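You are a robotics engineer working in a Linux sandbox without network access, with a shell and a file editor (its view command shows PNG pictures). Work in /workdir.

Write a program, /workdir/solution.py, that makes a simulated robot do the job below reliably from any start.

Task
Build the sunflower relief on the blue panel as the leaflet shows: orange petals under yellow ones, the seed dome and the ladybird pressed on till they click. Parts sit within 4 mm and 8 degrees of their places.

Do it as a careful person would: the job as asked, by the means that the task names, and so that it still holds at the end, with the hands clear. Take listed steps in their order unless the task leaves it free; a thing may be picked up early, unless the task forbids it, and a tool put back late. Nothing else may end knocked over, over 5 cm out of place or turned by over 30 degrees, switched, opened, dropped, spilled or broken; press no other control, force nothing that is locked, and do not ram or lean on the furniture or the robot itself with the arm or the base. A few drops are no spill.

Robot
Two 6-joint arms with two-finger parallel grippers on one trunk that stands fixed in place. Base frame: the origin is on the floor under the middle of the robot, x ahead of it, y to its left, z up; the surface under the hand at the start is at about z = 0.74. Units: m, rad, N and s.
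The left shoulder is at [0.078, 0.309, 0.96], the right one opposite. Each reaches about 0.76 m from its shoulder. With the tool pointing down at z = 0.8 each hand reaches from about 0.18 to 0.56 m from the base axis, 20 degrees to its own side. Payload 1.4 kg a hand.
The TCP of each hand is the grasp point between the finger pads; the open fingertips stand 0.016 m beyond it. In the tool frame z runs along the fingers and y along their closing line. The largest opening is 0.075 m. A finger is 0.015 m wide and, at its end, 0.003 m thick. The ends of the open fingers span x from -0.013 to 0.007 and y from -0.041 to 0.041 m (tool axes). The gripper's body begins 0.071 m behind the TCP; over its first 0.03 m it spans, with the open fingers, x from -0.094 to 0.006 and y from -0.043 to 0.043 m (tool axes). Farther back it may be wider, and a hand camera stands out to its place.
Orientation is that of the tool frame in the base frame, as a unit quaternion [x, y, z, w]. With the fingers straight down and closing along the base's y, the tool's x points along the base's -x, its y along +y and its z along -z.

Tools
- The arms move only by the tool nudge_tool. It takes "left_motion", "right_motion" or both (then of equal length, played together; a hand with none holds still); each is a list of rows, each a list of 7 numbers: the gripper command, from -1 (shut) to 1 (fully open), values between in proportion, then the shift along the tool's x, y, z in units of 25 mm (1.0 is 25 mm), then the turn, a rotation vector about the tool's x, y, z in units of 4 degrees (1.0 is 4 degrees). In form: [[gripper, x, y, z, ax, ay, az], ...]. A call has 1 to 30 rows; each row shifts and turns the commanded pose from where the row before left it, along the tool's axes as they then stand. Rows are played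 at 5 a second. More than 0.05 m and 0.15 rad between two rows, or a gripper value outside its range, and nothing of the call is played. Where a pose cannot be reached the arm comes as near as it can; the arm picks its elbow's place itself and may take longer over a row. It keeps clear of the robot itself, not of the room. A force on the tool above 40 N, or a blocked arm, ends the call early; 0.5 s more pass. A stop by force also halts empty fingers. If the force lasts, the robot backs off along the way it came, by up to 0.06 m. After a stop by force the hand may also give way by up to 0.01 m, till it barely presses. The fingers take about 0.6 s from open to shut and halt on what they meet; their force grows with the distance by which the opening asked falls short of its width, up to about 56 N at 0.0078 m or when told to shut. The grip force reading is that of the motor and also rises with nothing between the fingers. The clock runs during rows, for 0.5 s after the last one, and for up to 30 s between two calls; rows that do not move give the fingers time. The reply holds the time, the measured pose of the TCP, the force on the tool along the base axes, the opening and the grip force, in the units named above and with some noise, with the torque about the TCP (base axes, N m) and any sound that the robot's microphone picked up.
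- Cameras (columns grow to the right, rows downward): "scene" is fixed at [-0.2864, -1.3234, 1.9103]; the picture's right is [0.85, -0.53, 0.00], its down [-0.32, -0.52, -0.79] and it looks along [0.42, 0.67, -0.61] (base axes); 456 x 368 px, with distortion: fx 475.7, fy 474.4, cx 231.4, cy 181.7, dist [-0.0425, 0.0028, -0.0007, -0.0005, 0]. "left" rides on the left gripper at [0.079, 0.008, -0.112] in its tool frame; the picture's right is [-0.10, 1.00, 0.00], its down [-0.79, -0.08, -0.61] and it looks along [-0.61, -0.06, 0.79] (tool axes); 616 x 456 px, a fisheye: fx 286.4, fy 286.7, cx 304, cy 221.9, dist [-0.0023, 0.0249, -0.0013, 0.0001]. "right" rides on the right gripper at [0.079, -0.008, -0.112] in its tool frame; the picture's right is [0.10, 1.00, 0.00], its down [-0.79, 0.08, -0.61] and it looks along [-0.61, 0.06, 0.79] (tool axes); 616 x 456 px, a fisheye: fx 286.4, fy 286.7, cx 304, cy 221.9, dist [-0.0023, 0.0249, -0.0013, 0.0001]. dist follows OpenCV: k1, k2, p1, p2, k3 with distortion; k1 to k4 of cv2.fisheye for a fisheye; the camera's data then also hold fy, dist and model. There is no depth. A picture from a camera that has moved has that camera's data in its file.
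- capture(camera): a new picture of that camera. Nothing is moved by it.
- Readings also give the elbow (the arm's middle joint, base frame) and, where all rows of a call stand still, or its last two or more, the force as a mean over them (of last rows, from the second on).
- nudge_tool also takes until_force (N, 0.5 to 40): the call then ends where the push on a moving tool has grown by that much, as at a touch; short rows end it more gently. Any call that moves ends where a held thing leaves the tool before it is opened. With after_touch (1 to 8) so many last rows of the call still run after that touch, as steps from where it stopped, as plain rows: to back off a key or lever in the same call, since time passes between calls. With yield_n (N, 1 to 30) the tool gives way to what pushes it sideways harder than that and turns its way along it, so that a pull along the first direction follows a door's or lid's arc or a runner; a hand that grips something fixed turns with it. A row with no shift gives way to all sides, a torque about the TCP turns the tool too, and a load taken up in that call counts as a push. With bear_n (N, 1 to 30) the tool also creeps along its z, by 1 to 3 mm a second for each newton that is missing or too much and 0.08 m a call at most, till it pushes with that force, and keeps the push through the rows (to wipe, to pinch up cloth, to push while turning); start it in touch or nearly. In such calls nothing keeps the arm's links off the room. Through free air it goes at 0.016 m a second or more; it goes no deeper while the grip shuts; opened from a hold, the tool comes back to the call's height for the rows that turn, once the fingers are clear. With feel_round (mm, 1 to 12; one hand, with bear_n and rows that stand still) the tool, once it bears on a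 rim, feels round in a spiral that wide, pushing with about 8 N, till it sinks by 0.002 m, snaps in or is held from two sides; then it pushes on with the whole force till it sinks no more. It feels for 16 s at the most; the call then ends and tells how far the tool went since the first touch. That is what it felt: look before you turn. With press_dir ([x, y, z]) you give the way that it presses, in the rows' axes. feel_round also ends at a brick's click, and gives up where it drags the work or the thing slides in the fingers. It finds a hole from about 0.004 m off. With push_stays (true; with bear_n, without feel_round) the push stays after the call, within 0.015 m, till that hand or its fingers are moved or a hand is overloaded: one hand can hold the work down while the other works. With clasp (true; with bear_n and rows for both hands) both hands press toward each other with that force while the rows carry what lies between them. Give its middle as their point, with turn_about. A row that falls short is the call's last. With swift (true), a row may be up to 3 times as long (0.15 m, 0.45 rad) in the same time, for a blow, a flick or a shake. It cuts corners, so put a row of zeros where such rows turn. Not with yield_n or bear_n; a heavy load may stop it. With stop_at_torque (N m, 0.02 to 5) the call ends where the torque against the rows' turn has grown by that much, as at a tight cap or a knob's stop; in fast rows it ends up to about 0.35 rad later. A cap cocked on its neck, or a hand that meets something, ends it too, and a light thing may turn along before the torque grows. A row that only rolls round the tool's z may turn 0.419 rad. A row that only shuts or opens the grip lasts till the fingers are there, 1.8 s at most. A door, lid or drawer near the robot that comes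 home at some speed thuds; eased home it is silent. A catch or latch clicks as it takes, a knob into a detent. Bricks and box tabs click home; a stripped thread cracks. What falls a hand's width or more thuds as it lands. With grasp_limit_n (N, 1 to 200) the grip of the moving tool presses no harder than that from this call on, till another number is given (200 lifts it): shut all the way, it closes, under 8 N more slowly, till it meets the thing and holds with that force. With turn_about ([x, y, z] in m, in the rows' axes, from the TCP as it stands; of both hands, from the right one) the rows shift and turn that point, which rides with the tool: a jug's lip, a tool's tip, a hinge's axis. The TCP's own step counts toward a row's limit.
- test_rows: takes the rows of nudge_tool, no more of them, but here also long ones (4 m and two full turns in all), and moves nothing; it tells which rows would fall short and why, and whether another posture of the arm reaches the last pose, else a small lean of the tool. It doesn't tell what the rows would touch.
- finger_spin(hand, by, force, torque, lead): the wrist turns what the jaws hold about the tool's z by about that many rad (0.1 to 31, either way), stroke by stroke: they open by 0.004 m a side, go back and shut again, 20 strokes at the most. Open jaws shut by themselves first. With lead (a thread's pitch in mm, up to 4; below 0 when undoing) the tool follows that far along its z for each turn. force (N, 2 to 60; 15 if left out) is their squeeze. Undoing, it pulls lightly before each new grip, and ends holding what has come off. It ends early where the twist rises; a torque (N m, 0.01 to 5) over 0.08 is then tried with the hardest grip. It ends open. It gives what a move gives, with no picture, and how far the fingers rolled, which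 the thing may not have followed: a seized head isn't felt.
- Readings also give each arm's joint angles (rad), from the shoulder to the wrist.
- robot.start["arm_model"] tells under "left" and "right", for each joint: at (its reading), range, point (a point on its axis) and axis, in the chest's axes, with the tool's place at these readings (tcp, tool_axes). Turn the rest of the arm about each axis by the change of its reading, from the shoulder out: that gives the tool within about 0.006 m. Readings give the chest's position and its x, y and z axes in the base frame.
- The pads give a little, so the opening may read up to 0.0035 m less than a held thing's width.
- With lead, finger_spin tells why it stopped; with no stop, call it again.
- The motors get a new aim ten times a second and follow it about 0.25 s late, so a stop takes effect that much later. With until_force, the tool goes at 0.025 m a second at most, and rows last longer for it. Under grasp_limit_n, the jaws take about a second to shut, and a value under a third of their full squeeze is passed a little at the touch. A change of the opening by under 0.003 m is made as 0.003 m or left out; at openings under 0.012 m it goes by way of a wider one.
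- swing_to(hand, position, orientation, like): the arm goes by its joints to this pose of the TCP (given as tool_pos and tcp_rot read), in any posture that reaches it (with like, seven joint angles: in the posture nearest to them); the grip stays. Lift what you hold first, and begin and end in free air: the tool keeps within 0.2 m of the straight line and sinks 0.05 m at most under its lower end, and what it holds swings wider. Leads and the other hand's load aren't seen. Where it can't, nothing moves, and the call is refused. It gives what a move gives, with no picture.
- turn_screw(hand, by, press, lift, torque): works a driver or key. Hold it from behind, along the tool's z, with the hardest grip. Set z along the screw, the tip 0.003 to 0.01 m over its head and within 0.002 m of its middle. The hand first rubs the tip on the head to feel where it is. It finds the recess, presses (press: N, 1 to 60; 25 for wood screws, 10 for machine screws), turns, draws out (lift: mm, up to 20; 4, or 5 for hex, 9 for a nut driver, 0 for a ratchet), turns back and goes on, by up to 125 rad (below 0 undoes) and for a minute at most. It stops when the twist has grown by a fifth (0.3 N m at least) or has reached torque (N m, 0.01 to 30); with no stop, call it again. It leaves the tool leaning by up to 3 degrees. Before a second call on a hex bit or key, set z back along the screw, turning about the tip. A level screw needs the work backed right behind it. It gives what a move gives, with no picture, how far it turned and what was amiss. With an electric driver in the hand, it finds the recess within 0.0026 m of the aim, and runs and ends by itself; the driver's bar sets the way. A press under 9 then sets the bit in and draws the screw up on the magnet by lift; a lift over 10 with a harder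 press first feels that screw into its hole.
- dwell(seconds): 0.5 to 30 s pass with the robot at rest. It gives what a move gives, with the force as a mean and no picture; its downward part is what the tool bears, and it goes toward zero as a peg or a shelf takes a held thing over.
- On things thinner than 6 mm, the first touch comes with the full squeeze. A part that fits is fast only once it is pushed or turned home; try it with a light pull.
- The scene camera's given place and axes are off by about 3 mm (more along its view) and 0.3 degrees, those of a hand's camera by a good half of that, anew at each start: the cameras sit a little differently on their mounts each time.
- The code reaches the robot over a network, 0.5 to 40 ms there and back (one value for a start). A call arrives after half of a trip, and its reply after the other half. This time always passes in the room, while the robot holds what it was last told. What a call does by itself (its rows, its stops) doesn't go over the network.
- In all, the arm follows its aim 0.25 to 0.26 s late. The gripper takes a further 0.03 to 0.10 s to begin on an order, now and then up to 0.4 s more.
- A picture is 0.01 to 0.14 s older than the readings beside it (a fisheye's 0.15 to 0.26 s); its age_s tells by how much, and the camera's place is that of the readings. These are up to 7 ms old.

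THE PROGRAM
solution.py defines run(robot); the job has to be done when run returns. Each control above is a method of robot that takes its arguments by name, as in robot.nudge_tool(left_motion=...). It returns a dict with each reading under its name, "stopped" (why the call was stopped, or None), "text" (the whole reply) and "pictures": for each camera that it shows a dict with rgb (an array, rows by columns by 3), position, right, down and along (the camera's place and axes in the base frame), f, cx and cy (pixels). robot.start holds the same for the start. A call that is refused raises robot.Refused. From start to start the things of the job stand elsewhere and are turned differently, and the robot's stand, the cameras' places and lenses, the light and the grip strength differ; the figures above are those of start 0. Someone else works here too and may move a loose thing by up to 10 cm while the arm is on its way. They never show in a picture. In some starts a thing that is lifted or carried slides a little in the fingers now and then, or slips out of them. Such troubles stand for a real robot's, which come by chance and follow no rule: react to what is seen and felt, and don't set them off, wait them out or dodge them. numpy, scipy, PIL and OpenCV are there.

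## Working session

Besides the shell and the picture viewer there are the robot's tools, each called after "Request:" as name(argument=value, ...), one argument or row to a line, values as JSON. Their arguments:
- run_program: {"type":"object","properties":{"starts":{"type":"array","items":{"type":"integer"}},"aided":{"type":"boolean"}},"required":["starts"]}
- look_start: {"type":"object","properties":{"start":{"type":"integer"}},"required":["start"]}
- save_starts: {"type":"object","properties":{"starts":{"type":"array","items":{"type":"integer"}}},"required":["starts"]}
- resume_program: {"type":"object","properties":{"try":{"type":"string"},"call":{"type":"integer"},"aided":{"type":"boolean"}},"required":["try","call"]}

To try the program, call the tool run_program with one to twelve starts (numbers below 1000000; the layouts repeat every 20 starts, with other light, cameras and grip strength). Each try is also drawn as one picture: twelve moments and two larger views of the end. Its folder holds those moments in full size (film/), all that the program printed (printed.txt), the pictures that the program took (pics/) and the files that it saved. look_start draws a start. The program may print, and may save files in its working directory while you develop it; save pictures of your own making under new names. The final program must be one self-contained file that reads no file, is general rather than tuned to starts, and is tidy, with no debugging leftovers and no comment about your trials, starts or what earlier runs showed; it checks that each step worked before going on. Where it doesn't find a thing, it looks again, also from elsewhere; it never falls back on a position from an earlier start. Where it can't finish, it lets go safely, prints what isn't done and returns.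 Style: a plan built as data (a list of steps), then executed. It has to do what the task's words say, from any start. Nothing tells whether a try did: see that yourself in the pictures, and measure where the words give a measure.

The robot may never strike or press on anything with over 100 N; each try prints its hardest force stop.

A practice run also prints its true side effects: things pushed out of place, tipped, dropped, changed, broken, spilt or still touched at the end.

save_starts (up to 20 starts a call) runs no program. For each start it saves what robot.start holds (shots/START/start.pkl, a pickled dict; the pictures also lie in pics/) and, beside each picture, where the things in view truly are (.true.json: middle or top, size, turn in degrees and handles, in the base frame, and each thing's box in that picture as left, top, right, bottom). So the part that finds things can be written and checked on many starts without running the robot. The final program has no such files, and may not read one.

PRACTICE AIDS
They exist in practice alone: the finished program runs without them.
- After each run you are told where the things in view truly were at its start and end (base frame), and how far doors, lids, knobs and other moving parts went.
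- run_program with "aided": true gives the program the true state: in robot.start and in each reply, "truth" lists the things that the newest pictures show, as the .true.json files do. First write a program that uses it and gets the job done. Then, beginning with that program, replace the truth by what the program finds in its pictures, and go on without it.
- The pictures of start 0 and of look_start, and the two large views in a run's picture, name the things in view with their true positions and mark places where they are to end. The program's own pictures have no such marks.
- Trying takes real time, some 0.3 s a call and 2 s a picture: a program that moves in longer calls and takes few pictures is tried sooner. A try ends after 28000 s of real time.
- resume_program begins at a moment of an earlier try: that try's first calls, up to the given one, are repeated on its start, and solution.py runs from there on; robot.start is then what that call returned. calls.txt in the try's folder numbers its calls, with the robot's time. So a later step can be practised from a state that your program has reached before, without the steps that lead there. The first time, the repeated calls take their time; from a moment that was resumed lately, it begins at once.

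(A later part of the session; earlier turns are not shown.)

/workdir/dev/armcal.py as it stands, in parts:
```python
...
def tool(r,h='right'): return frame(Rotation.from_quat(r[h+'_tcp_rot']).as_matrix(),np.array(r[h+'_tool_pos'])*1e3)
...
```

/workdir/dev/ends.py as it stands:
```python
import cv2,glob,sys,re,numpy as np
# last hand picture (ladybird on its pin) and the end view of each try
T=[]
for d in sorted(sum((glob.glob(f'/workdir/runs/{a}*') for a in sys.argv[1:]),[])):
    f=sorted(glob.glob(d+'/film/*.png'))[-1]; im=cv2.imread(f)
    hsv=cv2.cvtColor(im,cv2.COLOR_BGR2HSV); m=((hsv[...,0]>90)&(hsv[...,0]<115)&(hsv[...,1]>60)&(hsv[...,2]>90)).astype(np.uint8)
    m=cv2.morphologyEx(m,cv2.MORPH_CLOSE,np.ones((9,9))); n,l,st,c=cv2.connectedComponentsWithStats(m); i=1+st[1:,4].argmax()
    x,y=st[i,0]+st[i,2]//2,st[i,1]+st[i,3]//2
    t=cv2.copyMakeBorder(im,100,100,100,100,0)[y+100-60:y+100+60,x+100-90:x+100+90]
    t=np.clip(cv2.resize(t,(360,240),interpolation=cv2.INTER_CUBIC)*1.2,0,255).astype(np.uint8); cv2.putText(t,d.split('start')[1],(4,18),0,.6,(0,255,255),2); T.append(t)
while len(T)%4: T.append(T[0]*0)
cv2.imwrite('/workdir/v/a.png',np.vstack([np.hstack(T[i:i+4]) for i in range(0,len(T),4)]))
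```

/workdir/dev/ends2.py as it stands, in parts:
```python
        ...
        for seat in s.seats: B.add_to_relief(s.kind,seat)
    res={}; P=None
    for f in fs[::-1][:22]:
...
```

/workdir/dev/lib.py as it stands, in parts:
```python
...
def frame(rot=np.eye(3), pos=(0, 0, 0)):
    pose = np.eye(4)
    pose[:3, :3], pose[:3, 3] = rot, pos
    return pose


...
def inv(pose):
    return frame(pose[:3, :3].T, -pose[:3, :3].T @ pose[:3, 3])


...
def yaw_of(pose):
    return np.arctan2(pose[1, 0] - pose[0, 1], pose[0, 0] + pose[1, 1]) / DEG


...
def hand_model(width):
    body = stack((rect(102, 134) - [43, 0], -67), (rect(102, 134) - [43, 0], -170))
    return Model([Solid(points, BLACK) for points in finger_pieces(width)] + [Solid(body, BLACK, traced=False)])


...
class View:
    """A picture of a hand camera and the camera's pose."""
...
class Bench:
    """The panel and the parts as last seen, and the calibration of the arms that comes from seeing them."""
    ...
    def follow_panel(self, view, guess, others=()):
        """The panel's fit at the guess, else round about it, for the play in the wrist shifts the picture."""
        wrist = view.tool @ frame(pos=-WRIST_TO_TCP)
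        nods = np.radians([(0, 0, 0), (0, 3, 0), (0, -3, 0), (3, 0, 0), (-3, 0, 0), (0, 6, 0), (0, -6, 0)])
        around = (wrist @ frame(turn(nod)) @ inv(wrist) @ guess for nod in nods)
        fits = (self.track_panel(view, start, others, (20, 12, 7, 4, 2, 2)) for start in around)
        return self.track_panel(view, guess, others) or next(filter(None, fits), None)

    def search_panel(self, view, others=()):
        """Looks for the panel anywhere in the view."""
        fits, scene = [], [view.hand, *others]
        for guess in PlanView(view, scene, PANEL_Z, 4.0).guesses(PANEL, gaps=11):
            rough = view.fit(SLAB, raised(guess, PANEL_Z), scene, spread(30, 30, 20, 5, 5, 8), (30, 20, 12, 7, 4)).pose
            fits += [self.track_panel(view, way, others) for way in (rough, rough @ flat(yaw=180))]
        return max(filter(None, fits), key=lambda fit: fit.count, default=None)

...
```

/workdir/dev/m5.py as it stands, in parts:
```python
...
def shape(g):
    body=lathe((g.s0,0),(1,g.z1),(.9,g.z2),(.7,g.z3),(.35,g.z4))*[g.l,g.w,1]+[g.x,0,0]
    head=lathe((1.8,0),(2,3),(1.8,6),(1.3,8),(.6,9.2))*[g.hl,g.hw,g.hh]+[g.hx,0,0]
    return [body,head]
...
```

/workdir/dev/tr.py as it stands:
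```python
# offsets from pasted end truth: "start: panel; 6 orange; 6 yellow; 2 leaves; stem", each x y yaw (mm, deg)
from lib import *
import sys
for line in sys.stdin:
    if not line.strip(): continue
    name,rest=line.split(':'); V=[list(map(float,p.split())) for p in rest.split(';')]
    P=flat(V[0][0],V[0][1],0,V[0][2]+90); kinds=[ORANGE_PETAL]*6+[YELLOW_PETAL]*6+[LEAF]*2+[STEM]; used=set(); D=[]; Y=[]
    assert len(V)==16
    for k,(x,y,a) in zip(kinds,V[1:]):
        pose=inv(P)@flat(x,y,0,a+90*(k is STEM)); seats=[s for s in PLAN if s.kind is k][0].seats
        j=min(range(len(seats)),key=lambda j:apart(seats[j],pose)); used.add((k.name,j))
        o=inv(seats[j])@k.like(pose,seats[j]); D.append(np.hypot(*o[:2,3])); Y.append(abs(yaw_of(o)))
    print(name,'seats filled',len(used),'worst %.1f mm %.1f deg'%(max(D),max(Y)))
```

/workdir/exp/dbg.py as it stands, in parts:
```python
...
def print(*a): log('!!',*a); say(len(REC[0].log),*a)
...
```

```bash
cd /workdir/dev && export OMP_NUM_THREADS=1 OPENBLAS_NUM_THREADS=1 && python tr.py <<'E'
20110: 357 -229 -87; 409 -279 -88; 361 -254 -150; 453 -251 -28; 359 -202 153; 451 -197 34; 402 -173 96; 435 -271 -57; 381 -273 -119; 353 -229 -177; 377 -182 124; 430 -179 63; 459 -224 3; 234 -186 83; 253 -284 -74; 273 -233 -87
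21111: 455 -125 -90; 505 -178 -90; 460 -152 -148; 459 -98 150; 551 -152 -31; 552 -99 29; 505 -72 90; 452 -126 -179; 532 -170 -59; 479 -171 -120; 478 -80 122; 558 -125 0; 531 -78 62; 335 -75 80; 350 -174 -76; 372 -125 -90
22112: 384 -224 -89; 435 -276 -90; 389 -251 -148; 480 -196 31; 388 -197 150; 434 -170 91; 480 -250 -31; 382 -223 180; 407 -178 121; 460 -177 61; 408 -269 -119; 487 -223 1; 461 -269 -61; 279 -274 -76; 264 -175 81; 301 -224 -89
23113: 355 -225 -90; 450 -252 -30; 359 -251 -150; 450 -198 31; 359 -198 150; 406 -278 -87; 406 -172 87; 379 -179 119; 430 -271 -63; 431 -179 60; 378 -270 -121; 458 -225 0; 352 -225 179; 249 -274 -77; 235 -175 81; 271 -225 90
24114: 399 -269 -89; 495 -293 -29; 403 -295 -150; 402 -243 152; 447 -215 94; 494 -241 31; 449 -321 -91; 396 -269 -179; 502 -267 1; 422 -223 121; 423 -314 -119; 474 -221 62; 476 -313 -59; 278 -221 81; 294 -320 -75; 316 -270 -89
25115: 358 -72 -90; 454 -44 30; 406 -19 92; 408 -125 -90; 453 -98 -31; 362 -45 151; 362 -98 -150; 381 -26 121; 381 -117 -121; 460 -71 0; 433 -25 63; 434 -117 -60; 354 -72 -180; 238 -23 80; 252 -121 -75; 274 -72 -90
26116: 350 -219 -87; 397 -163 93; 356 -246 -144; 402 -269 -88; 353 -192 154; 447 -240 -27; 444 -187 34; 347 -219 -176; 453 -213 3; 424 -169 64; 376 -263 -117; 428 -261 -58; 370 -173 126; 247 -273 -74; 228 -175 83; 267 -223 -87
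27117: 478 -168 -90; 527 -221 -92; 482 -195 -150; 574 -194 -29; 482 -142 150; 574 -141 31; 527 -116 92; 475 -168 180; 501 -214 -122; 554 -214 -61; 502 -122 119; 581 -168 0; 553 -122 63; 358 -118 80; 373 -218 -76; 395 -168 90
28118: 397 -180 -89; 445 -126 92; 401 -207 -149; 400 -154 151; 448 -232 -89; 492 -152 31; 493 -205 -29; 394 -180 -179; 472 -133 61; 421 -225 -118; 419 -134 122; 499 -178 1; 473 -225 -60; 275 -133 82; 292 -231 -75; 313 -182 91
29119: 357 -243 -90; 452 -217 30; 361 -269 -151; 407 -296 -89; 452 -270 -30; 361 -216 150; 407 -190 90; 354 -243 179; 433 -289 -60; 380 -289 -120; 380 -197 120; 433 -197 60; 460 -243 0; 250 -291 -78; 237 -193 80; 274 -243 90
E
sed -i "s/    res={}; P=None/    res={}; P=None; t1=t2=np.zeros((180,180,3),np.uint8)/" ends2.py; python ends2.py 029 | sed 's/np.float64//g'; cp ../v/a.png ../v/b.png; python ends.py 029
```

```text
20110 seats filled 15 worst 2.4 mm 3.0 deg
21111 seats filled 15 worst 1.3 mm 2.0 deg
22112 seats filled 15 worst 1.5 mm 2.0 deg
23113 seats filled 15 worst 1.7 mm 3.0 deg
24114 seats filled 15 worst 1.3 mm 3.0 deg
25115 seats filled 15 worst 2.2 mm 3.0 deg
26116 seats filled 15 worst 1.7 mm 3.0 deg
27117 seats filled 15 worst 1.7 mm 3.0 deg
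28118 seats filled 15 worst 1.6 mm 1.0 deg
29119 seats filled 15 worst 2.0 mm 2.2 degTraceback (most recent call last):
  File "/workdir/dev/ends2.py", line 16, in <module>
    fit=(P is not None and B.follow_panel(v,P)) or B.search_panel(v)
                           ~~~~~~~~~~~~~~^^^^^
  File "/workdir/dev/lib.py", line 907, in follow_panel
    wrist = view.tool @ frame(pos=-WRIST_TO_TCP)
            ^^^^^^^^^
AttributeError: 'View' object has no attribute 'tool'
```

View /workdir/v/b.png

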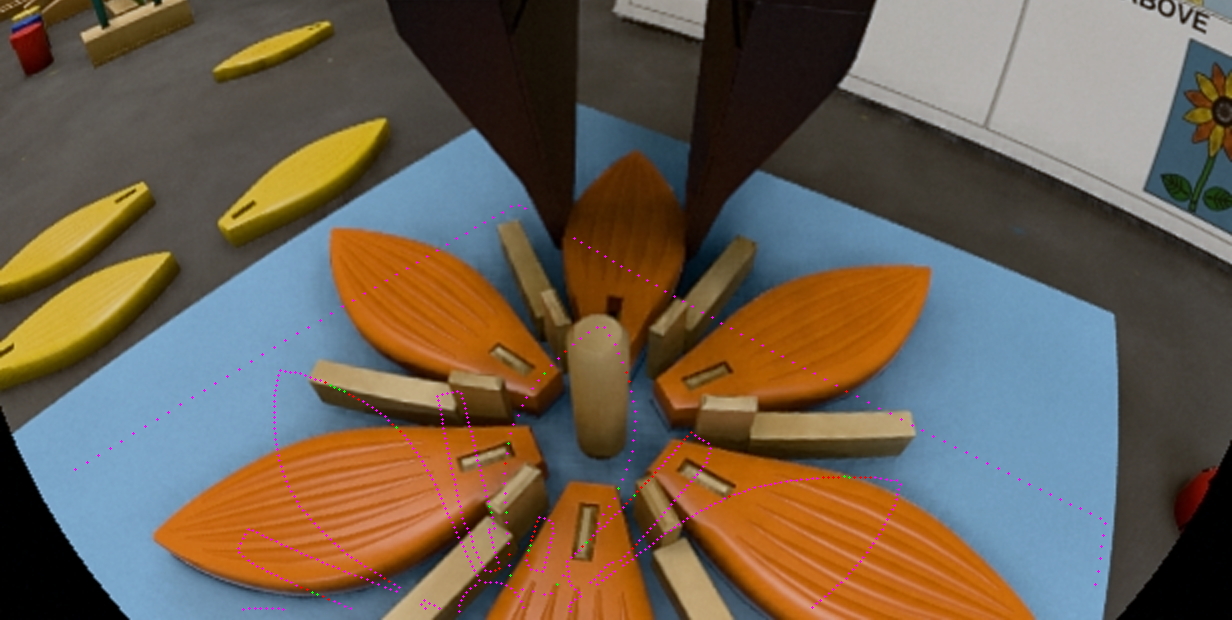

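View /workdir/v/a.png

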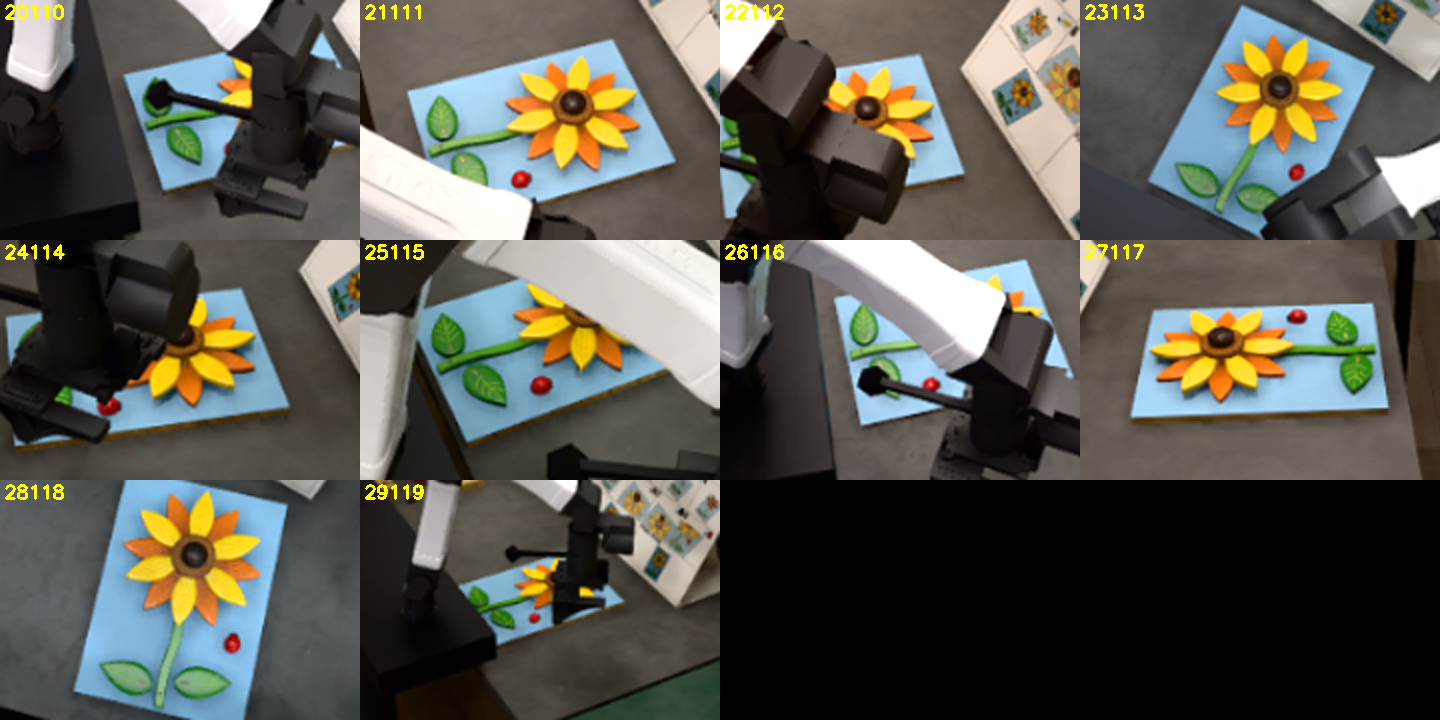

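```bash
cd /workdir && md5sum solution.py && wc -l solution.py && cat dev/ends2.py && ls
```

```text
69b91c6cec4f9723e648b6068a9d5ddb  solution.py
1803 solution.py
# ring, dome and ladybird as the last hand pictures of a try have them
from ds import *
import glob,json,re
def pic(f):
    j=json.load(open(f[:-3]+'json')); j['rgb']=cv2.imread(f)[...,::-1]; return View(j)
LENS=frame(Rotation.from_matrix(np.array([[.1,1,0],[-.79,.08,-.61],[-.61,.06,.79]]).T).as_matrix(),[79,-8,-112])
tiles=[]
for d in sorted(sum((glob.glob(f'/workdir/runs/{a}*') for a in sys.argv[1:]),[])):
    fs=sorted(glob.glob(d+'/pics/*_right.png'),key=lambda f:int(f.split('/')[-1].split('_')[0]))
    B=Bench([])
    for s in PLAN[:4]:
        for seat in s.seats: B.add_to_relief(s.kind,seat)
    res={}; P=None; t1=t2=np.zeros((180,180,3),np.uint8)
    for f in fs[::-1][:22]:
        v=pic(f); v.hand=(hand_model(60),v.cam@inv(LENS)); 
        fit=(P is not None and B.follow_panel(v,P)) or B.search_panel(v)
        if not fit: continue
        P=fit.pose; o=[v.hand,(B.relief,P)]
        if 'ladybird' not in res:
            g=v.fit(LADYBIRD.model,P@LADYBIRD_PIN,o,spread(2,2,3,3,3,4),(7,4,2,2))
            if g.count>10:
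                g=by_pattern(v,g,o); off=inv(P@LADYBIRD_PIN)@g.pose; res['ladybird']=(round(np.hypot(*off[:2,3]),1),round(yaw_of(off),1)); t1=crop(v,apply(P@LADYBIRD_PIN,[0,0,7]),30,3)
        if 'dome' not in res:
            goal=P@PLAN[4].seats[0]; dg=P@PLAN[5].seats[0]
            g=v.fit(RING.model,goal,o+[(DOME.model,dg)],spread(2,2,2,2,2,4),(7,4,2,2))
            h=v.fit(DOME.model,dg,o+[(RING.model,goal)],spread(2,2,2,2,2,4),(7,4,2,2))
            if g.count>25 and g.support>.5:
                res['ring']=round(np.hypot(*(inv(goal)@g.pose)[:2,3]),1); res['dome']=(round(np.hypot(*(inv(dg)@h.pose)[:2,3]),1),h.count); t2=crop(v,dg[:3,3],90,1)
        if len(res)==3: break
    print(d[14:],res); t=np.vstack([t1,t2]).copy(); cv2.putText(t,d.split('start')[1],(4,16),0,.5,(0,0,0),2); tiles.append(t)
mont(tiles,6 if len(tiles)>10 else 5)
build.py
dev
exp
final.py
kin.py
mont.py
pics
runs
shots
solution.py
src
src_old
start0
tab.py
up.py
v
```

```bash
cd /workdir/dev && sed -i 's/v.hand=(hand_model(60),v.cam@inv(LENS)); /v.hand=(hand_model(60),v.cam@inv(LENS)); v.tool=v.hand[1]/' ends2.py && time python ends2.py 029; ls -la ../v/a.png
```

```text
029_start20110 {'ladybird': (np.float64(1.3), np.float64(0.3)), 'ring': np.float64(1.1), 'dome': (np.float64(0.0), 0)}
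029_start21111 {'ladybird': (np.float64(1.7), np.float64(0.1)), 'ring': np.float64(0.5), 'dome': (np.float64(0.7), 22)}
029_start22112 {'ladybird': (np.float64(0.7), np.float64(-0.5)), 'ring': np.float64(0.3), 'dome': (np.float64(0.0), 0)}
029_start23113 {'ladybird': (np.float64(0.9), np.float64(0.4)), 'ring': np.float64(0.1), 'dome': (np.float64(0.0), 0)}
029_start24114 {'ladybird': (np.float64(0.8), np.float64(-0.0))}
029_start25115 {'ladybird': (np.float64(1.5), np.float64(0.5)), 'ring': np.float64(1.0), 'dome': (np.float64(0.0), 0)}
029_start26116 {'ladybird': (np.float64(1.0), np.float64(0.8)), 'ring': np.float64(0.3), 'dome': (np.float64(0.0), 0)}
029_start27117 {'ladybird': (np.float64(1.0), np.float64(2.5)), 'ring': np.float64(0.3), 'dome': (np.float64(0.0), 0)}
029_start28118 {'ladybird': (np.float64(0.9), np.float64(-0.7)), 'ring': np.float64(0.3), 'dome': (np.float64(0.0), 0)}
029_start29119 {'ladybird': (np.float64(0.9), np.float64(1.1)), 'ring': np.float64(0.5), 'dome': (np.float64(0.0), 0)}
-rw-r--r-- 1 agent agent 896306 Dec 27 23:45 ../v/a.png
real	0m39.850s
user	1m15.043s
sys	0m0.258s
```

View /workdir/v/a.png

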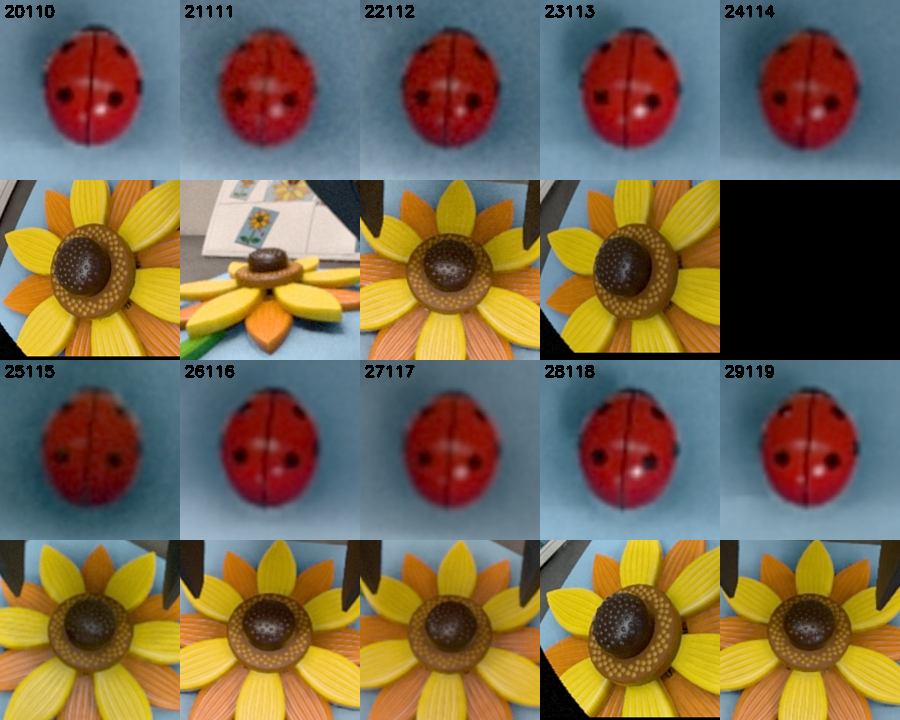

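```bash
cd /workdir && ls runs/029_start24114 runs/029_start24114/film; ls runs/029_start24114/pics/*.png | tail -20; echo; tail -20 runs/029_start24114/printed.txt; echo ------; cat runs/029_start25115/printed.txt | tail -20; echo -----; cat runs/029_start26116/printed.txt | tail; echo; ls runs/029_start25115; head -30 runs/029_start25115/calls.txt; ls runs/029_start25115/pics/*.png | wc -l
```

```text
runs/029_start24114:
calls.txt
film
film.png
pics
printed.txt
solution.py

runs/029_start24114/film:
00_0s.png
01_33s.png
02_83s.png
03_106s.png
04_151s.png
05_214s.png
06_299s.png
07_414s.png
08_568s.png
09_673s.png
10_788s.png
11_929s.png
runs/029_start24114/pics/592_right.png
runs/029_start24114/pics/594_right.png
runs/029_start24114/pics/597_right.png
runs/029_start24114/pics/604_right.png
runs/029_start24114/pics/606_right.png
runs/029_start24114/pics/619_right.png
runs/029_start24114/pics/623_right.png
runs/029_start24114/pics/626_right.png
runs/029_start24114/pics/631_right.png
runs/029_start24114/pics/634_right.png
runs/029_start24114/pics/641_right.png
runs/029_start24114/pics/645_right.png
runs/029_start24114/pics/647_right.png
runs/029_start24114/pics/652_right.png
runs/029_start24114/pics/654_right.png
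runs/029_start24114/pics/656_right.png
runs/029_start24114/pics/658_right.png
runs/029_start24114/pics/661_right.png
runs/029_start24114/pics/668_right.png
runs/029_start24114/pics/670_right.png

the leaf is not where it was seen; looking again
the ladybird is hard to get at; looking again
The sunflower is built.
------
The sunflower is built.
-----
The sunflower is built.

calls.txt
film
film.png
pics
printed.txt
solution.py
1 5.4 s nudge_tool
2 5.4 s capture
3 8.1 s nudge_tool
4 8.2 s capture
5 10.7 s nudge_tool
6 10.7 s capture
7 13.7 s nudge_tool
8 13.7 s capture
9 16.2 s nudge_tool
10 16.3 s capture
11 18.8 s nudge_tool
12 18.8 s capture
13 20.8 s nudge_tool
14 20.8 s capture
15 24.1 s nudge_tool
16 24.2 s capture
17 26.7 s nudge_tool
18 29.8 s nudge_tool
19 29.9 s capture
20 32.2 s nudge_tool
21 32.2 s capture
22 35.0 s nudge_tool
23 35.0 s capture
24 37.4 s nudge_tool
25 37.4 s capture
26 39.5 s nudge_tool
27 39.5 s capture
28 41.9 s nudge_tool
29 41.9 s capture
30 44.2 s nudge_tool
234
```

```bash
cd /workdir && cat dev/ds.py | head -60; grep -n "def search_panel" -A45 solution.py; grep -n "def follow_panel" -A30 solution.py
```

```text
from lib import *
import pickle,time,sys
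np.set_printoptions(precision=2,suppress=True,linewidth=170)
par5,poses5=pickle.load(open('/workdir/dev/cal5.pkl','rb'))
def tpose(t):
    if 'panel' in t['name']: return flat(t['centre'][0]*1e3,t['centre'][1]*1e3,752,t['yaw']+90)
    return flat(t['centre'][0]*1e3,t['centre'][1]*1e3,740,t['yaw']+90*('stem' in t['name']))
def dataset(s):
    st,L=pickle.load(open(f'/workdir/runs/005_start{s}/log.pkl','rb'))
    P=tpose([t for t in st['truth'] if 'panel' in t['name']][0]); out=[]
    for i,(r,k) in enumerate(L):
        v=View(k['pictures']['right']); v.read=v.cam; v.cam=P@inv(poses5[s,i]); v.r=r; out.append(v)
    return st,P,out
def tile(v,M,w=(45,25),sc=7,g=1.3):
    gx,gy=np.meshgrid(np.arange(-w[0],w[0],1/sc),np.arange(w[1],-w[1],-1/sc)); return np.clip(sample(v.rgb,v.project(apply(M,np.stack([gx,gy,0*gx],-1))),cv2.INTER_CUBIC)*g,0,255).astype(np.uint8)[...,::-1].copy()
def crop(v,p,r=25,sc=6,gam=.7,pts=None):
    u=v.project(np.array(p,float)); M=np.array([[1/sc,0,u[0]-r],[0,1/sc,u[1]-r]])
    im=cv2.warpAffine(v.rgb,M,(2*r*sc,2*r*sc),flags=cv2.INTER_CUBIC|cv2.WARP_INVERSE_MAP)
    im=(255*(im.clip(0,255)/255)**gam).astype(np.uint8)[...,::-1].copy()
    if pts is not None:
        for q in (v.project(pts)-u+r)*sc: cv2.circle(im,(int(round(q[0])),int(round(q[1]))),1,(255,0,255),-1)
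    return im[::-1,::-1]
def mont(tiles,n,out='/workdir/v/a.png'):
    tiles=list(tiles)
    while len(tiles)%n: tiles.append(tiles[0]*0)
    cv2.imwrite(out,np.vstack([np.hstack(tiles[i:i+n]) for i in range(0,len(tiles),n)]))
def handmask(v):
    cv2.fillPoly(v.free,[np.array([[222,165],[242,165],[232,295],[362,300],[362,178],[385,178],[485,300],[430,456],[170,456],[105,300]])],0)
class Replay:
    def __init__(s,path): s.start,s.log=pickle.load(open(path,'rb')); s.i=0
    def __getattr__(s,n):
        def f(**k):
            while s.log[s.i][0]!=n: s.i+=1
            s.i+=1; return s.log[s.i-1][2]
        return f
def surveyed(path):
    robot=Replay(path); arms=[Arm(robot,s) for s in ('right','left')]; B=Bench(arms); views=[]
    for n,k,r in robot.log:
        if len(views)==(16 if path.split("/")[-2]>"013" else 13 if path.split("/")[-2]>"011" else 12): break
        if n=='nudge_tool':
            for a in arms: a.take(r)
        if n=='capture': views.append(arms[k['camera']=='left'].look())
    return robot,arms,B,views
910:    def search_panel(self, view, others=()):
911-        """Looks for the panel anywhere in the view."""
912-        fits, scene = [], [view.hand, *others]
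913-        for guess in PlanView(view, scene, PANEL_Z, 4.0).guesses(PANEL, gaps=11):
914-            rough = view.fit(SLAB, raised(guess, PANEL_Z), scene, spread(30, 30, 20, 5, 5, 8), (30, 20, 12, 7, 4)).pose
915-            fits += [self.track_panel(view, way, others) for way in (rough, rough @ flat(yaw=180))]
916-        return max(filter(None, fits), key=lambda fit: fit.count, default=None)
917-
918-    def find_panel(self, view, others=(), gate=10):
919-        """The panel's pose in this view, or None. Its place is entered anew if it has been moved."""
920-        fit = (self.panel and self.follow_panel(view, self.panel.pose, others)) or self.search_panel(view, others)
921-        if fit is None:
922-            return None
923-        if not self.panel or (gate and not self.panel.matches(PANEL, fit.pose, gate)):
924-            self.enter_panel(fit.pose)
925-        self.note(view, self.panel, fit)
926-        return fit.pose
927-
928-    def enter_panel(self, pose):
929-        self.panel, before = Thing(PANEL, levelled(pose, PANEL_Z)), self.panel
930-        self.panel.tries = before.tries if before else self.panel.tries
931-
932-    def search_parts(self, view, plan, others):
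933-        """Every part that the view shows clearly on the table."""
934-        fits = [(kind, check_part(view, kind, raised(guess, TABLE_Z), others))
935-                for kind in PARTS for guess in plan.guesses(kind)]
936-        return [(kind, fit) for kind, fit in fits if fit]
937-
938-    def note(self, view, thing, fit):
939-        pose = thing.kind.like(fit.pose, thing.pose)
940-        turned = adjoint(inv(fit.pose) @ pose)
941-        self.sightings.append(Sighting(view.arm, view.read, thing, inv(view.cam) @ pose, turned.T @ fit.info @ turned))
942-        thing.evidence += fit.count
943-
944-    def enter(self, view, kind, fit, gate=12):
945-        """Notes a part that was seen, as a known one if one lay there."""
946-        thing = next((thing for thing in self.loose if thing.matches(kind, fit.pose, gate) and not thing.astray), None)
947-        if thing is None:
948-            thing = Thing(kind, levelled(fit.pose, TABLE_Z))
949-            thing.tries = next((old.tries for old in self.gone if old.matches(kind, fit.pose, 25)), thing.tries)
950-            self.loose.append(thing)
951-        self.note(view, thing, fit)
952-        return thing
953-
954-    def strike_off(self, thing):
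955-        """Takes a part for gone from its place; should it turn up there again, what was tried on it still counts."""
902:    def follow_panel(self, view, guess, others=()):
903-        """The panel's fit at the guess, else round about it, for the play in the wrist shifts the picture."""
904-        wrist = view.tool @ frame(pos=-WRIST_TO_TCP)
905-        nods = np.radians([(0, 0, 0), (0, 3, 0), (0, -3, 0), (3, 0, 0), (-3, 0, 0), (0, 6, 0), (0, -6, 0)])
906-        around = (wrist @ frame(turn(nod)) @ inv(wrist) @ guess for nod in nods)
907-        fits = (self.track_panel(view, start, others, (20, 12, 7, 4, 2, 2)) for start in around)
908-        return self.track_panel(view, guess, others) or next(filter(None, fits), None)
909-
910-    def search_panel(self, view, others=()):
911-        """Looks for the panel anywhere in the view."""
912-        fits, scene = [], [view.hand, *others]
913-        for guess in PlanView(view, scene, PANEL_Z, 4.0).guesses(PANEL, gaps=11):
914-            rough = view.fit(SLAB, raised(guess, PANEL_Z), scene, spread(30, 30, 20, 5, 5, 8), (30, 20, 12, 7, 4)).pose
915-            fits += [self.track_panel(view, way, others) for way in (rough, rough @ flat(yaw=180))]
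916-        return max(filter(None, fits), key=lambda fit: fit.count, default=None)
917-
918-    def find_panel(self, view, others=(), gate=10):
919-        """The panel's pose in this view, or None. Its place is entered anew if it has been moved."""
920-        fit = (self.panel and self.follow_panel(view, self.panel.pose, others)) or self.search_panel(view, others)
921-        if fit is None:
922-            return None
923-        if not self.panel or (gate and not self.panel.matches(PANEL, fit.pose, gate)):
924-            self.enter_panel(fit.pose)
925-        self.note(view, self.panel, fit)
926-        return fit.pose
927-
928-    def enter_panel(self, pose):
929-        self.panel, before = Thing(PANEL, levelled(pose, PANEL_Z)), self.panel
930-        self.panel.tries = before.tries if before else self.panel.tries
931-
932-    def search_parts(self, view, plan, others):
```

```bash
cd /workdir && python - <<'E'
import cv2,glob,numpy as np
def load(f,w=456): 
    im=cv2.imread(f); im=cv2.resize(im,(w,int(im.shape[0]*w/im.shape[1])),interpolation=cv2.INTER_AREA); cv2.putText(im,f.split('/')[-1],(4,16),0,.5,(255,0,255),2); return im
fs=sorted(glob.glob('runs/029_start24114/pics/*_right.png'),key=lambda f:int(f.split('/')[-1].split('_')[0]))
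sel=fs[-36::3]
t=[load(f,400) for f in sel]
cv2.imwrite('v/a.png',np.vstack([np.hstack(t[i:i+4]) for i in range(0,12,4)]))
fs=sorted(glob.glob('runs/029_start25115/film/*.png'))
print(cv2.imread(fs[0]).shape)
t=[load(f,456) for f in fs]
cv2.imwrite('v/b.png',np.vstack([np.hstack(t[i:i+4]) for i in range(0,12,4)]))
E
```

```text
(400, 640, 3)
```

View /workdir/v/a.png

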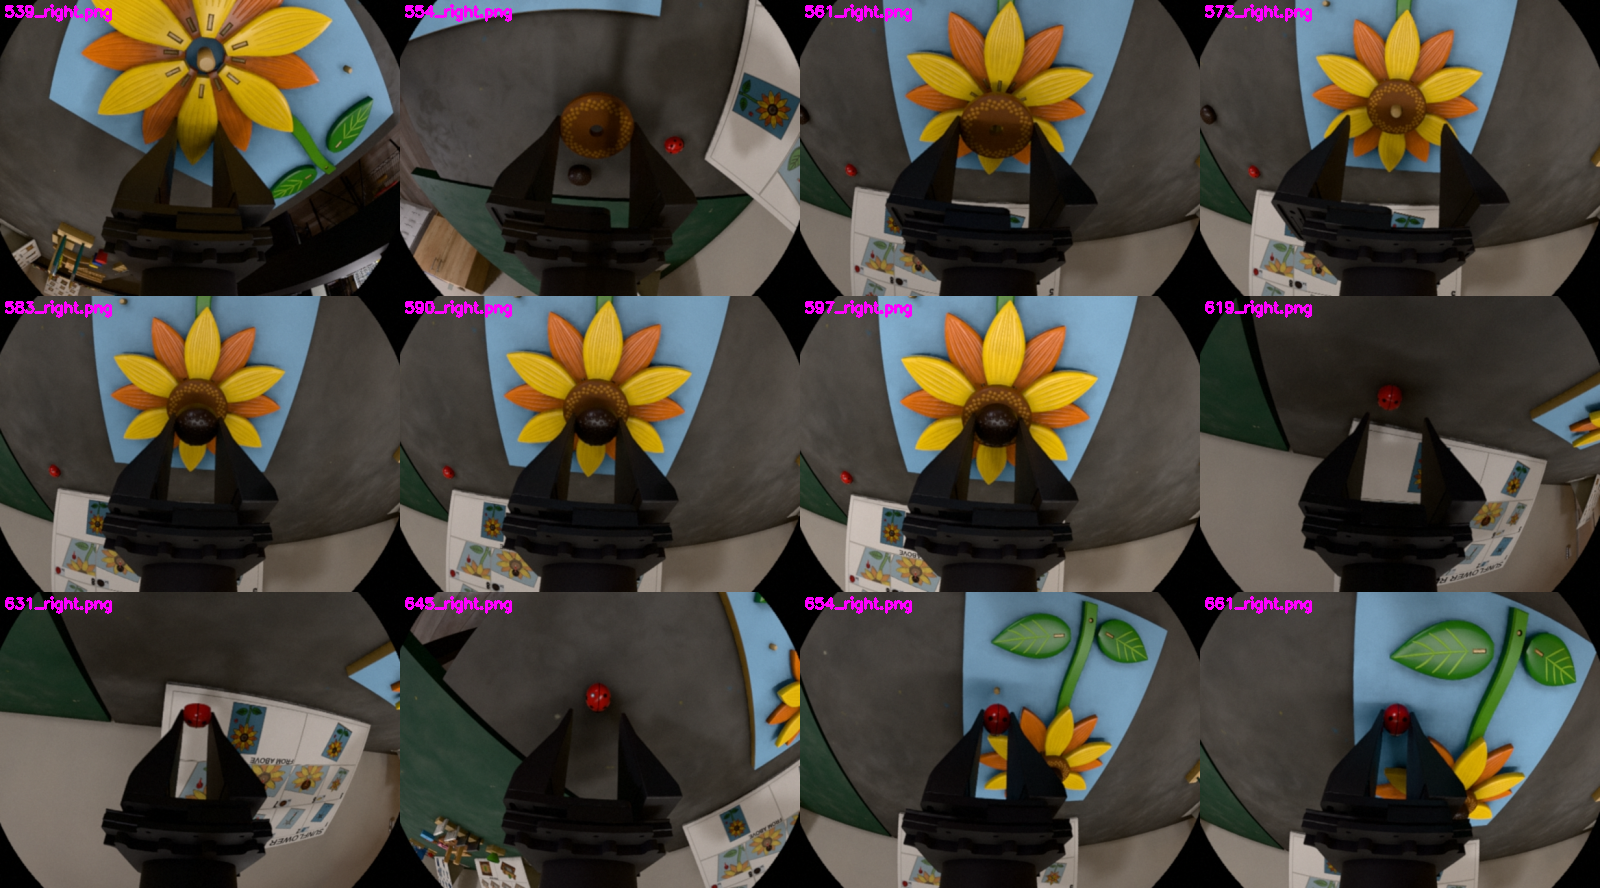

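View /workdir/v/b.png

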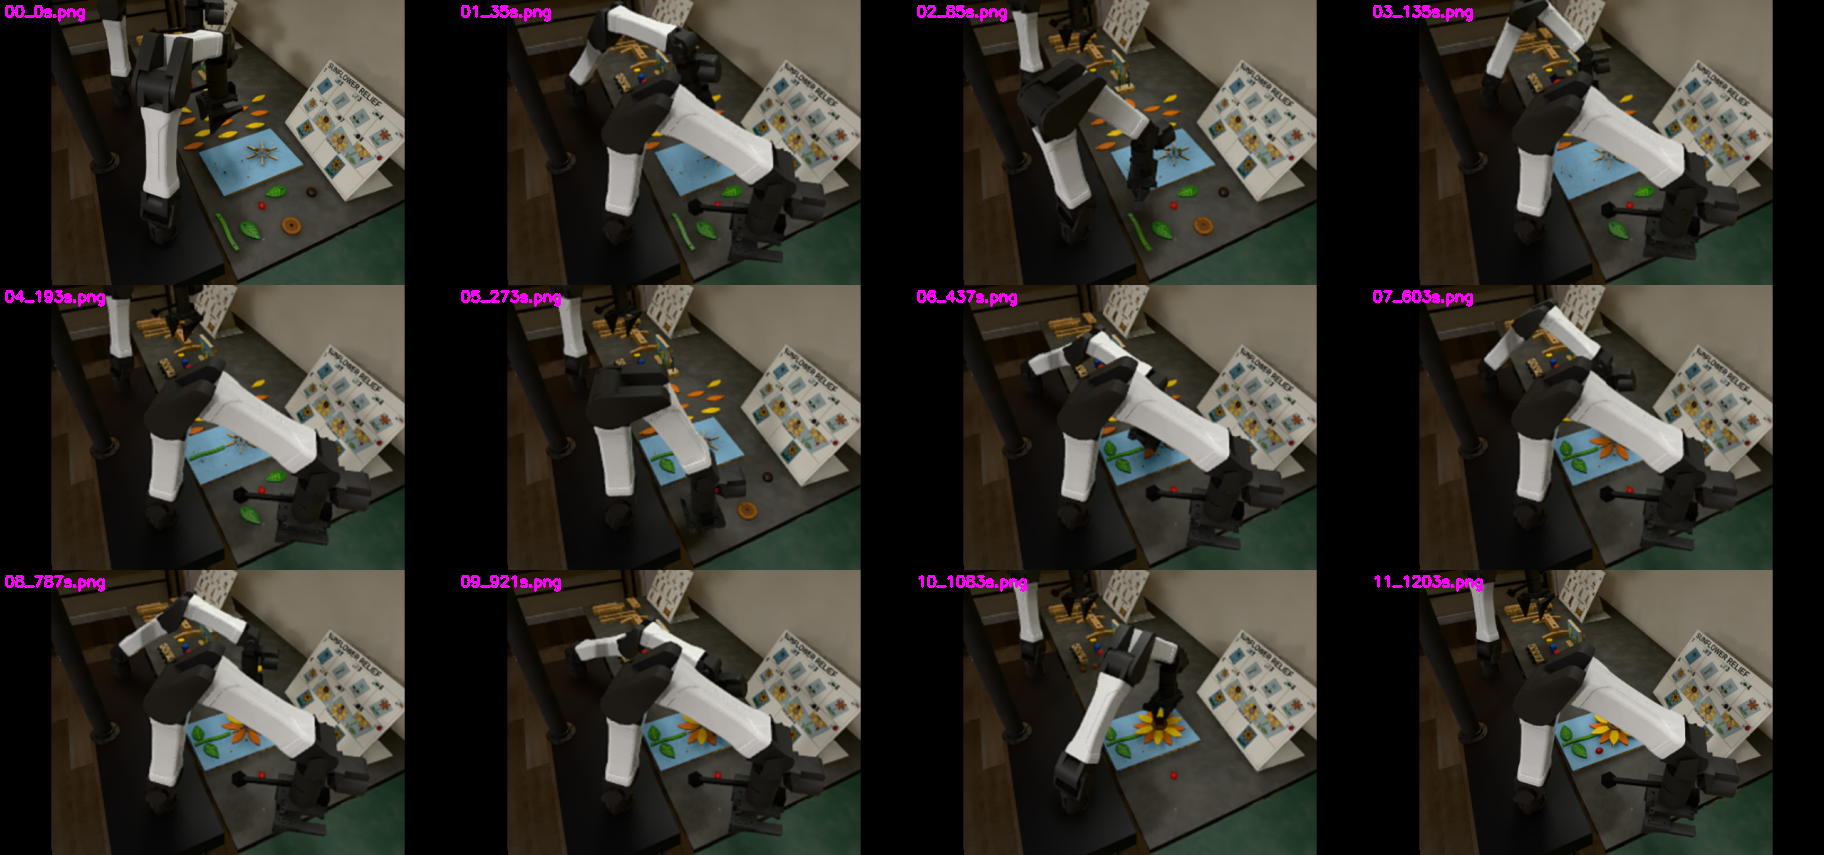

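```bash
cd /workdir/dev && cat > panelpath.py <<'E'
# the panel's place in each hand picture of a try, with the lowest tool height
from ds import *
import glob,json
def pic(f):
    j=json.load(open(f[:-3]+'json')); j['rgb']=cv2.imread(f)[...,::-1]; return View(j)
LENS={s:frame(Rotation.from_matrix(np.array([[.1*g,1,0],[-.79,.08*g,-.61],[-.61,.06*g,.79]]).T).as_matrix(),[79,-8*g,-112]) for s,g in (('right',1),('left',-1))}
d=sys.argv[1]; lo,hi=int(sys.argv[2]),int(sys.argv[3])
T={int(l.split()[0]):float(l.split()[1]) for l in open(d+'/calls.txt')}
fs=sorted(glob.glob(d+'/pics/*_right.png')+glob.glob(d+'/pics/*_left.png'),key=lambda f:int(f.split('/')[-1].split('_')[0]))
B=Bench([]); P=None
for f in fs:
    n=int(f.split('/')[-1].split('_')[0]); side=f.split('_')[-1][:-4]
    if not lo<=n<=hi: continue
    v=pic(f); v.tool=v.cam@inv(LENS[side]); v.hand=(hand_model(60),v.tool)
    fit=(P is not None and B.follow_panel(v,P)) or B.search_panel(v)
    if fit: P=fit.pose
    print(n,T.get(n),side,'tool',v.tool[:3,3].round(0),'panel',(P[:3,3].round(0),round(yaw_of(P),1)) if fit else None,flush=True)
E
(python panelpath.py ../runs/029_start25115 1 110 > /tmp/p1.txt 2>&1 &  python panelpath.py ../runs/029_start26116 1 130 > /tmp/p2.txt 2>&1; wait); cat /tmp/p1.txt; echo; cat /tmp/p2.txt
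```

```text
3 8.1 right tool [ 211. -514.  889.] panel None
5 10.7 right tool [ 333. -426.  891.] panel None
8 13.7 right tool [ 457. -487.  893.] panel None
10 16.3 right tool [ 488. -263.  900.] panel None
13 20.8 right tool [ 348. -274.  860.] panel (array([418., -73., 757.]), np.float64(0.9))
15 24.1 right tool [ 338. -108.  890.] panel (array([416., -68., 755.]), np.float64(1.0))
17 26.7 right tool [438. -38. 903.] panel (array([416., -66., 755.]), np.float64(1.5))
20 32.2 right tool [ 443. -331.  908.] panel (array([424., -74., 758.]), np.float64(1.0))
24 37.4 left tool [532. 217. 983.] panel (array([426., -82., 762.]), np.float64(1.5))
26 39.5 left tool [494.  49. 972.] panel (array([422., -93., 764.]), np.float64(1.6))
29 41.9 left tool [347. -42. 938.] panel (array([ 413., -100.,  764.]), np.float64(1.8))
31 44.3 left tool [294.  67. 938.] panel (array([415., -95., 769.]), np.float64(2.1))
33 46.0 left tool [246. 145. 961.] panel None
36 72.5 left tool [402. 138. 961.] panel (array([420., -92., 767.]), np.float64(1.9))
38 76.4 left tool [350. 276. 981.] panel (array([427., -84., 767.]), np.float64(1.9))
40 79.3 left tool [297. 342. 983.] panel (array([426., -76., 761.]), np.float64(2.3))
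47 101.1 right tool [ 221. -303.  835.] panel None
56 111.9 right tool [ 251. -258.  828.] panel None
63 126.1 left tool [ 217. -309.  801.] panel None
65 128.4 left tool [ 212. -320.  808.] panel None
71 139.9 left tool [ 207. -317.  828.] panel None
75 147.3 left tool [384. 255. 797.] panel None
83 156.4 left tool [384. 255. 808.] panel None
87 159.9 left tool [391. 249. 786.] panel None
93 167.4 left tool [384. 250. 818.] panel (array([343., -62., 761.]), np.float64(2.5))
95 169.9 left tool [327. -90. 822.] panel (array([334., -75., 758.]), np.float64(2.5))
98 173.2 left tool [249. -72. 822.] panel None
100 177.2 left tool [248. -77. 799.] panel None
102 180.8 left tool [247. -76. 786.] panel (array([331., -74., 760.]), np.float64(2.6))
104 183.5 left tool [247. -76. 786.] panel (array([332., -73., 760.]), np.float64(2.7))
106 185.1 left tool [249. -76. 786.] panel None
110 198.2 left tool [250. -75. 778.] panel None

2 3.0 right tool [ 208. -514.  891.] panel (array([ 342., -261.,  743.]), np.float64(-2.0))
5 8.2 right tool [ 333. -428.  892.] panel (array([ 348., -244.,  746.]), np.float64(-1.8))
7 11.2 right tool [ 458. -486.  891.] panel (array([ 352., -238.,  745.]), np.float64(-1.7))
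10 13.7 right tool [ 488. -265.  899.] panel (array([ 348., -223.,  749.]), np.float64(-1.8))
12 16.2 right tool [ 349. -275.  860.] panel (array([ 340., -228.,  751.]), np.float64(-1.8))
15 21.5 right tool [ 338. -108.  888.] panel (array([ 335., -218.,  750.]), np.float64(-1.8))
17 24.0 right tool [440. -38. 902.] panel (array([ 333., -211.,  746.]), np.float64(-1.5))
20 29.9 right tool [ 439. -331.  909.] panel (array([ 348., -230.,  749.]), np.float64(-2.1))
24 34.9 left tool [532. 216. 981.] panel None
26 37.0 left tool [496.  50. 974.] panel (array([ 356., -258.,  766.]), np.float64(5.2))
29 39.4 left tool [350. -45. 937.] panel (array([ 354., -247.,  760.]), np.float64(5.6))
31 41.7 left tool [295.  65. 937.] panel (array([ 361., -234.,  751.]), np.float64(5.7))
33 43.4 left tool [245. 143. 959.] panel None
36 63.8 left tool [403. 138. 961.] panel (array([ 372., -243.,  757.]), np.float64(5.9))
38 66.5 left tool [352. 273. 979.] panel (array([ 384., -235.,  751.]), np.float64(6.0))
40 68.9 left tool [299. 342. 982.] panel (array([ 385., -222.,  734.]), np.float64(5.6))
46 76.8 right tool [ 404. -401.  785.] panel (array([ 343., -235.,  747.]), np.float64(-1.8))
52 82.0 right tool [ 405. -403.  820.] panel (array([ 345., -236.,  747.]), np.float64(-1.9))
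55 85.6 right tool [ 247. -227.  821.] panel None
57 87.1 right tool [ 246. -228.  790.] panel None
59 89.6 right tool [ 250. -229.  782.] panel None
62 92.9 right tool [ 249. -229.  781.] panel (array([ 336., -230.,  758.]), np.float64(-2.0))
64 94.5 right tool [ 249. -230.  781.] panel (array([ 336., -230.,  758.]), np.float64(-2.0))
66 100.9 right tool [ 248. -230.  781.] panel None
70 106.7 right tool [ 248. -230.  771.] panel (array([ 336., -230.,  758.]), np.float64(-2.0))
78 116.6 right tool [ 248. -229.  816.] panel (array([ 338., -229.,  758.]), np.float64(-1.9))
82 121.7 right tool [ 178. -494.  785.] panel None
88 127.7 right tool [ 180. -492.  820.] panel None
91 131.2 right tool [ 228. -283.  820.] panel (array([ 342., -244.,  759.]), np.float64(-1.7))
93 135.3 right tool [ 226. -281.  792.] panel (array([ 340., -244.,  758.]), np.float64(-1.7))
95 139.7 right tool [ 227. -281.  781.] panel (array([ 339., -244.,  758.]), np.float64(-1.7))
98 146.2 right tool [ 227. -281.  781.] panel (array([ 339., -244.,  758.]), np.float64(-1.7))
101 149.7 right tool [ 226. -283.  772.] panel (array([ 339., -246.,  758.]), np.float64(-1.8))
109 164.3 right tool [ 226. -282.  817.] panel (array([ 341., -244.,  758.]), np.float64(-1.7))
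113 172.6 right tool [ 383. -230.  823.] panel (array([ 339., -225.,  750.]), np.float64(-1.9))
123 183.3 right tool [ 399. -211.  836.] panel (array([ 356., -209.,  751.]), np.float64(0.6))
127 187.0 right tool [ 284. -595.  789.] panel None
```

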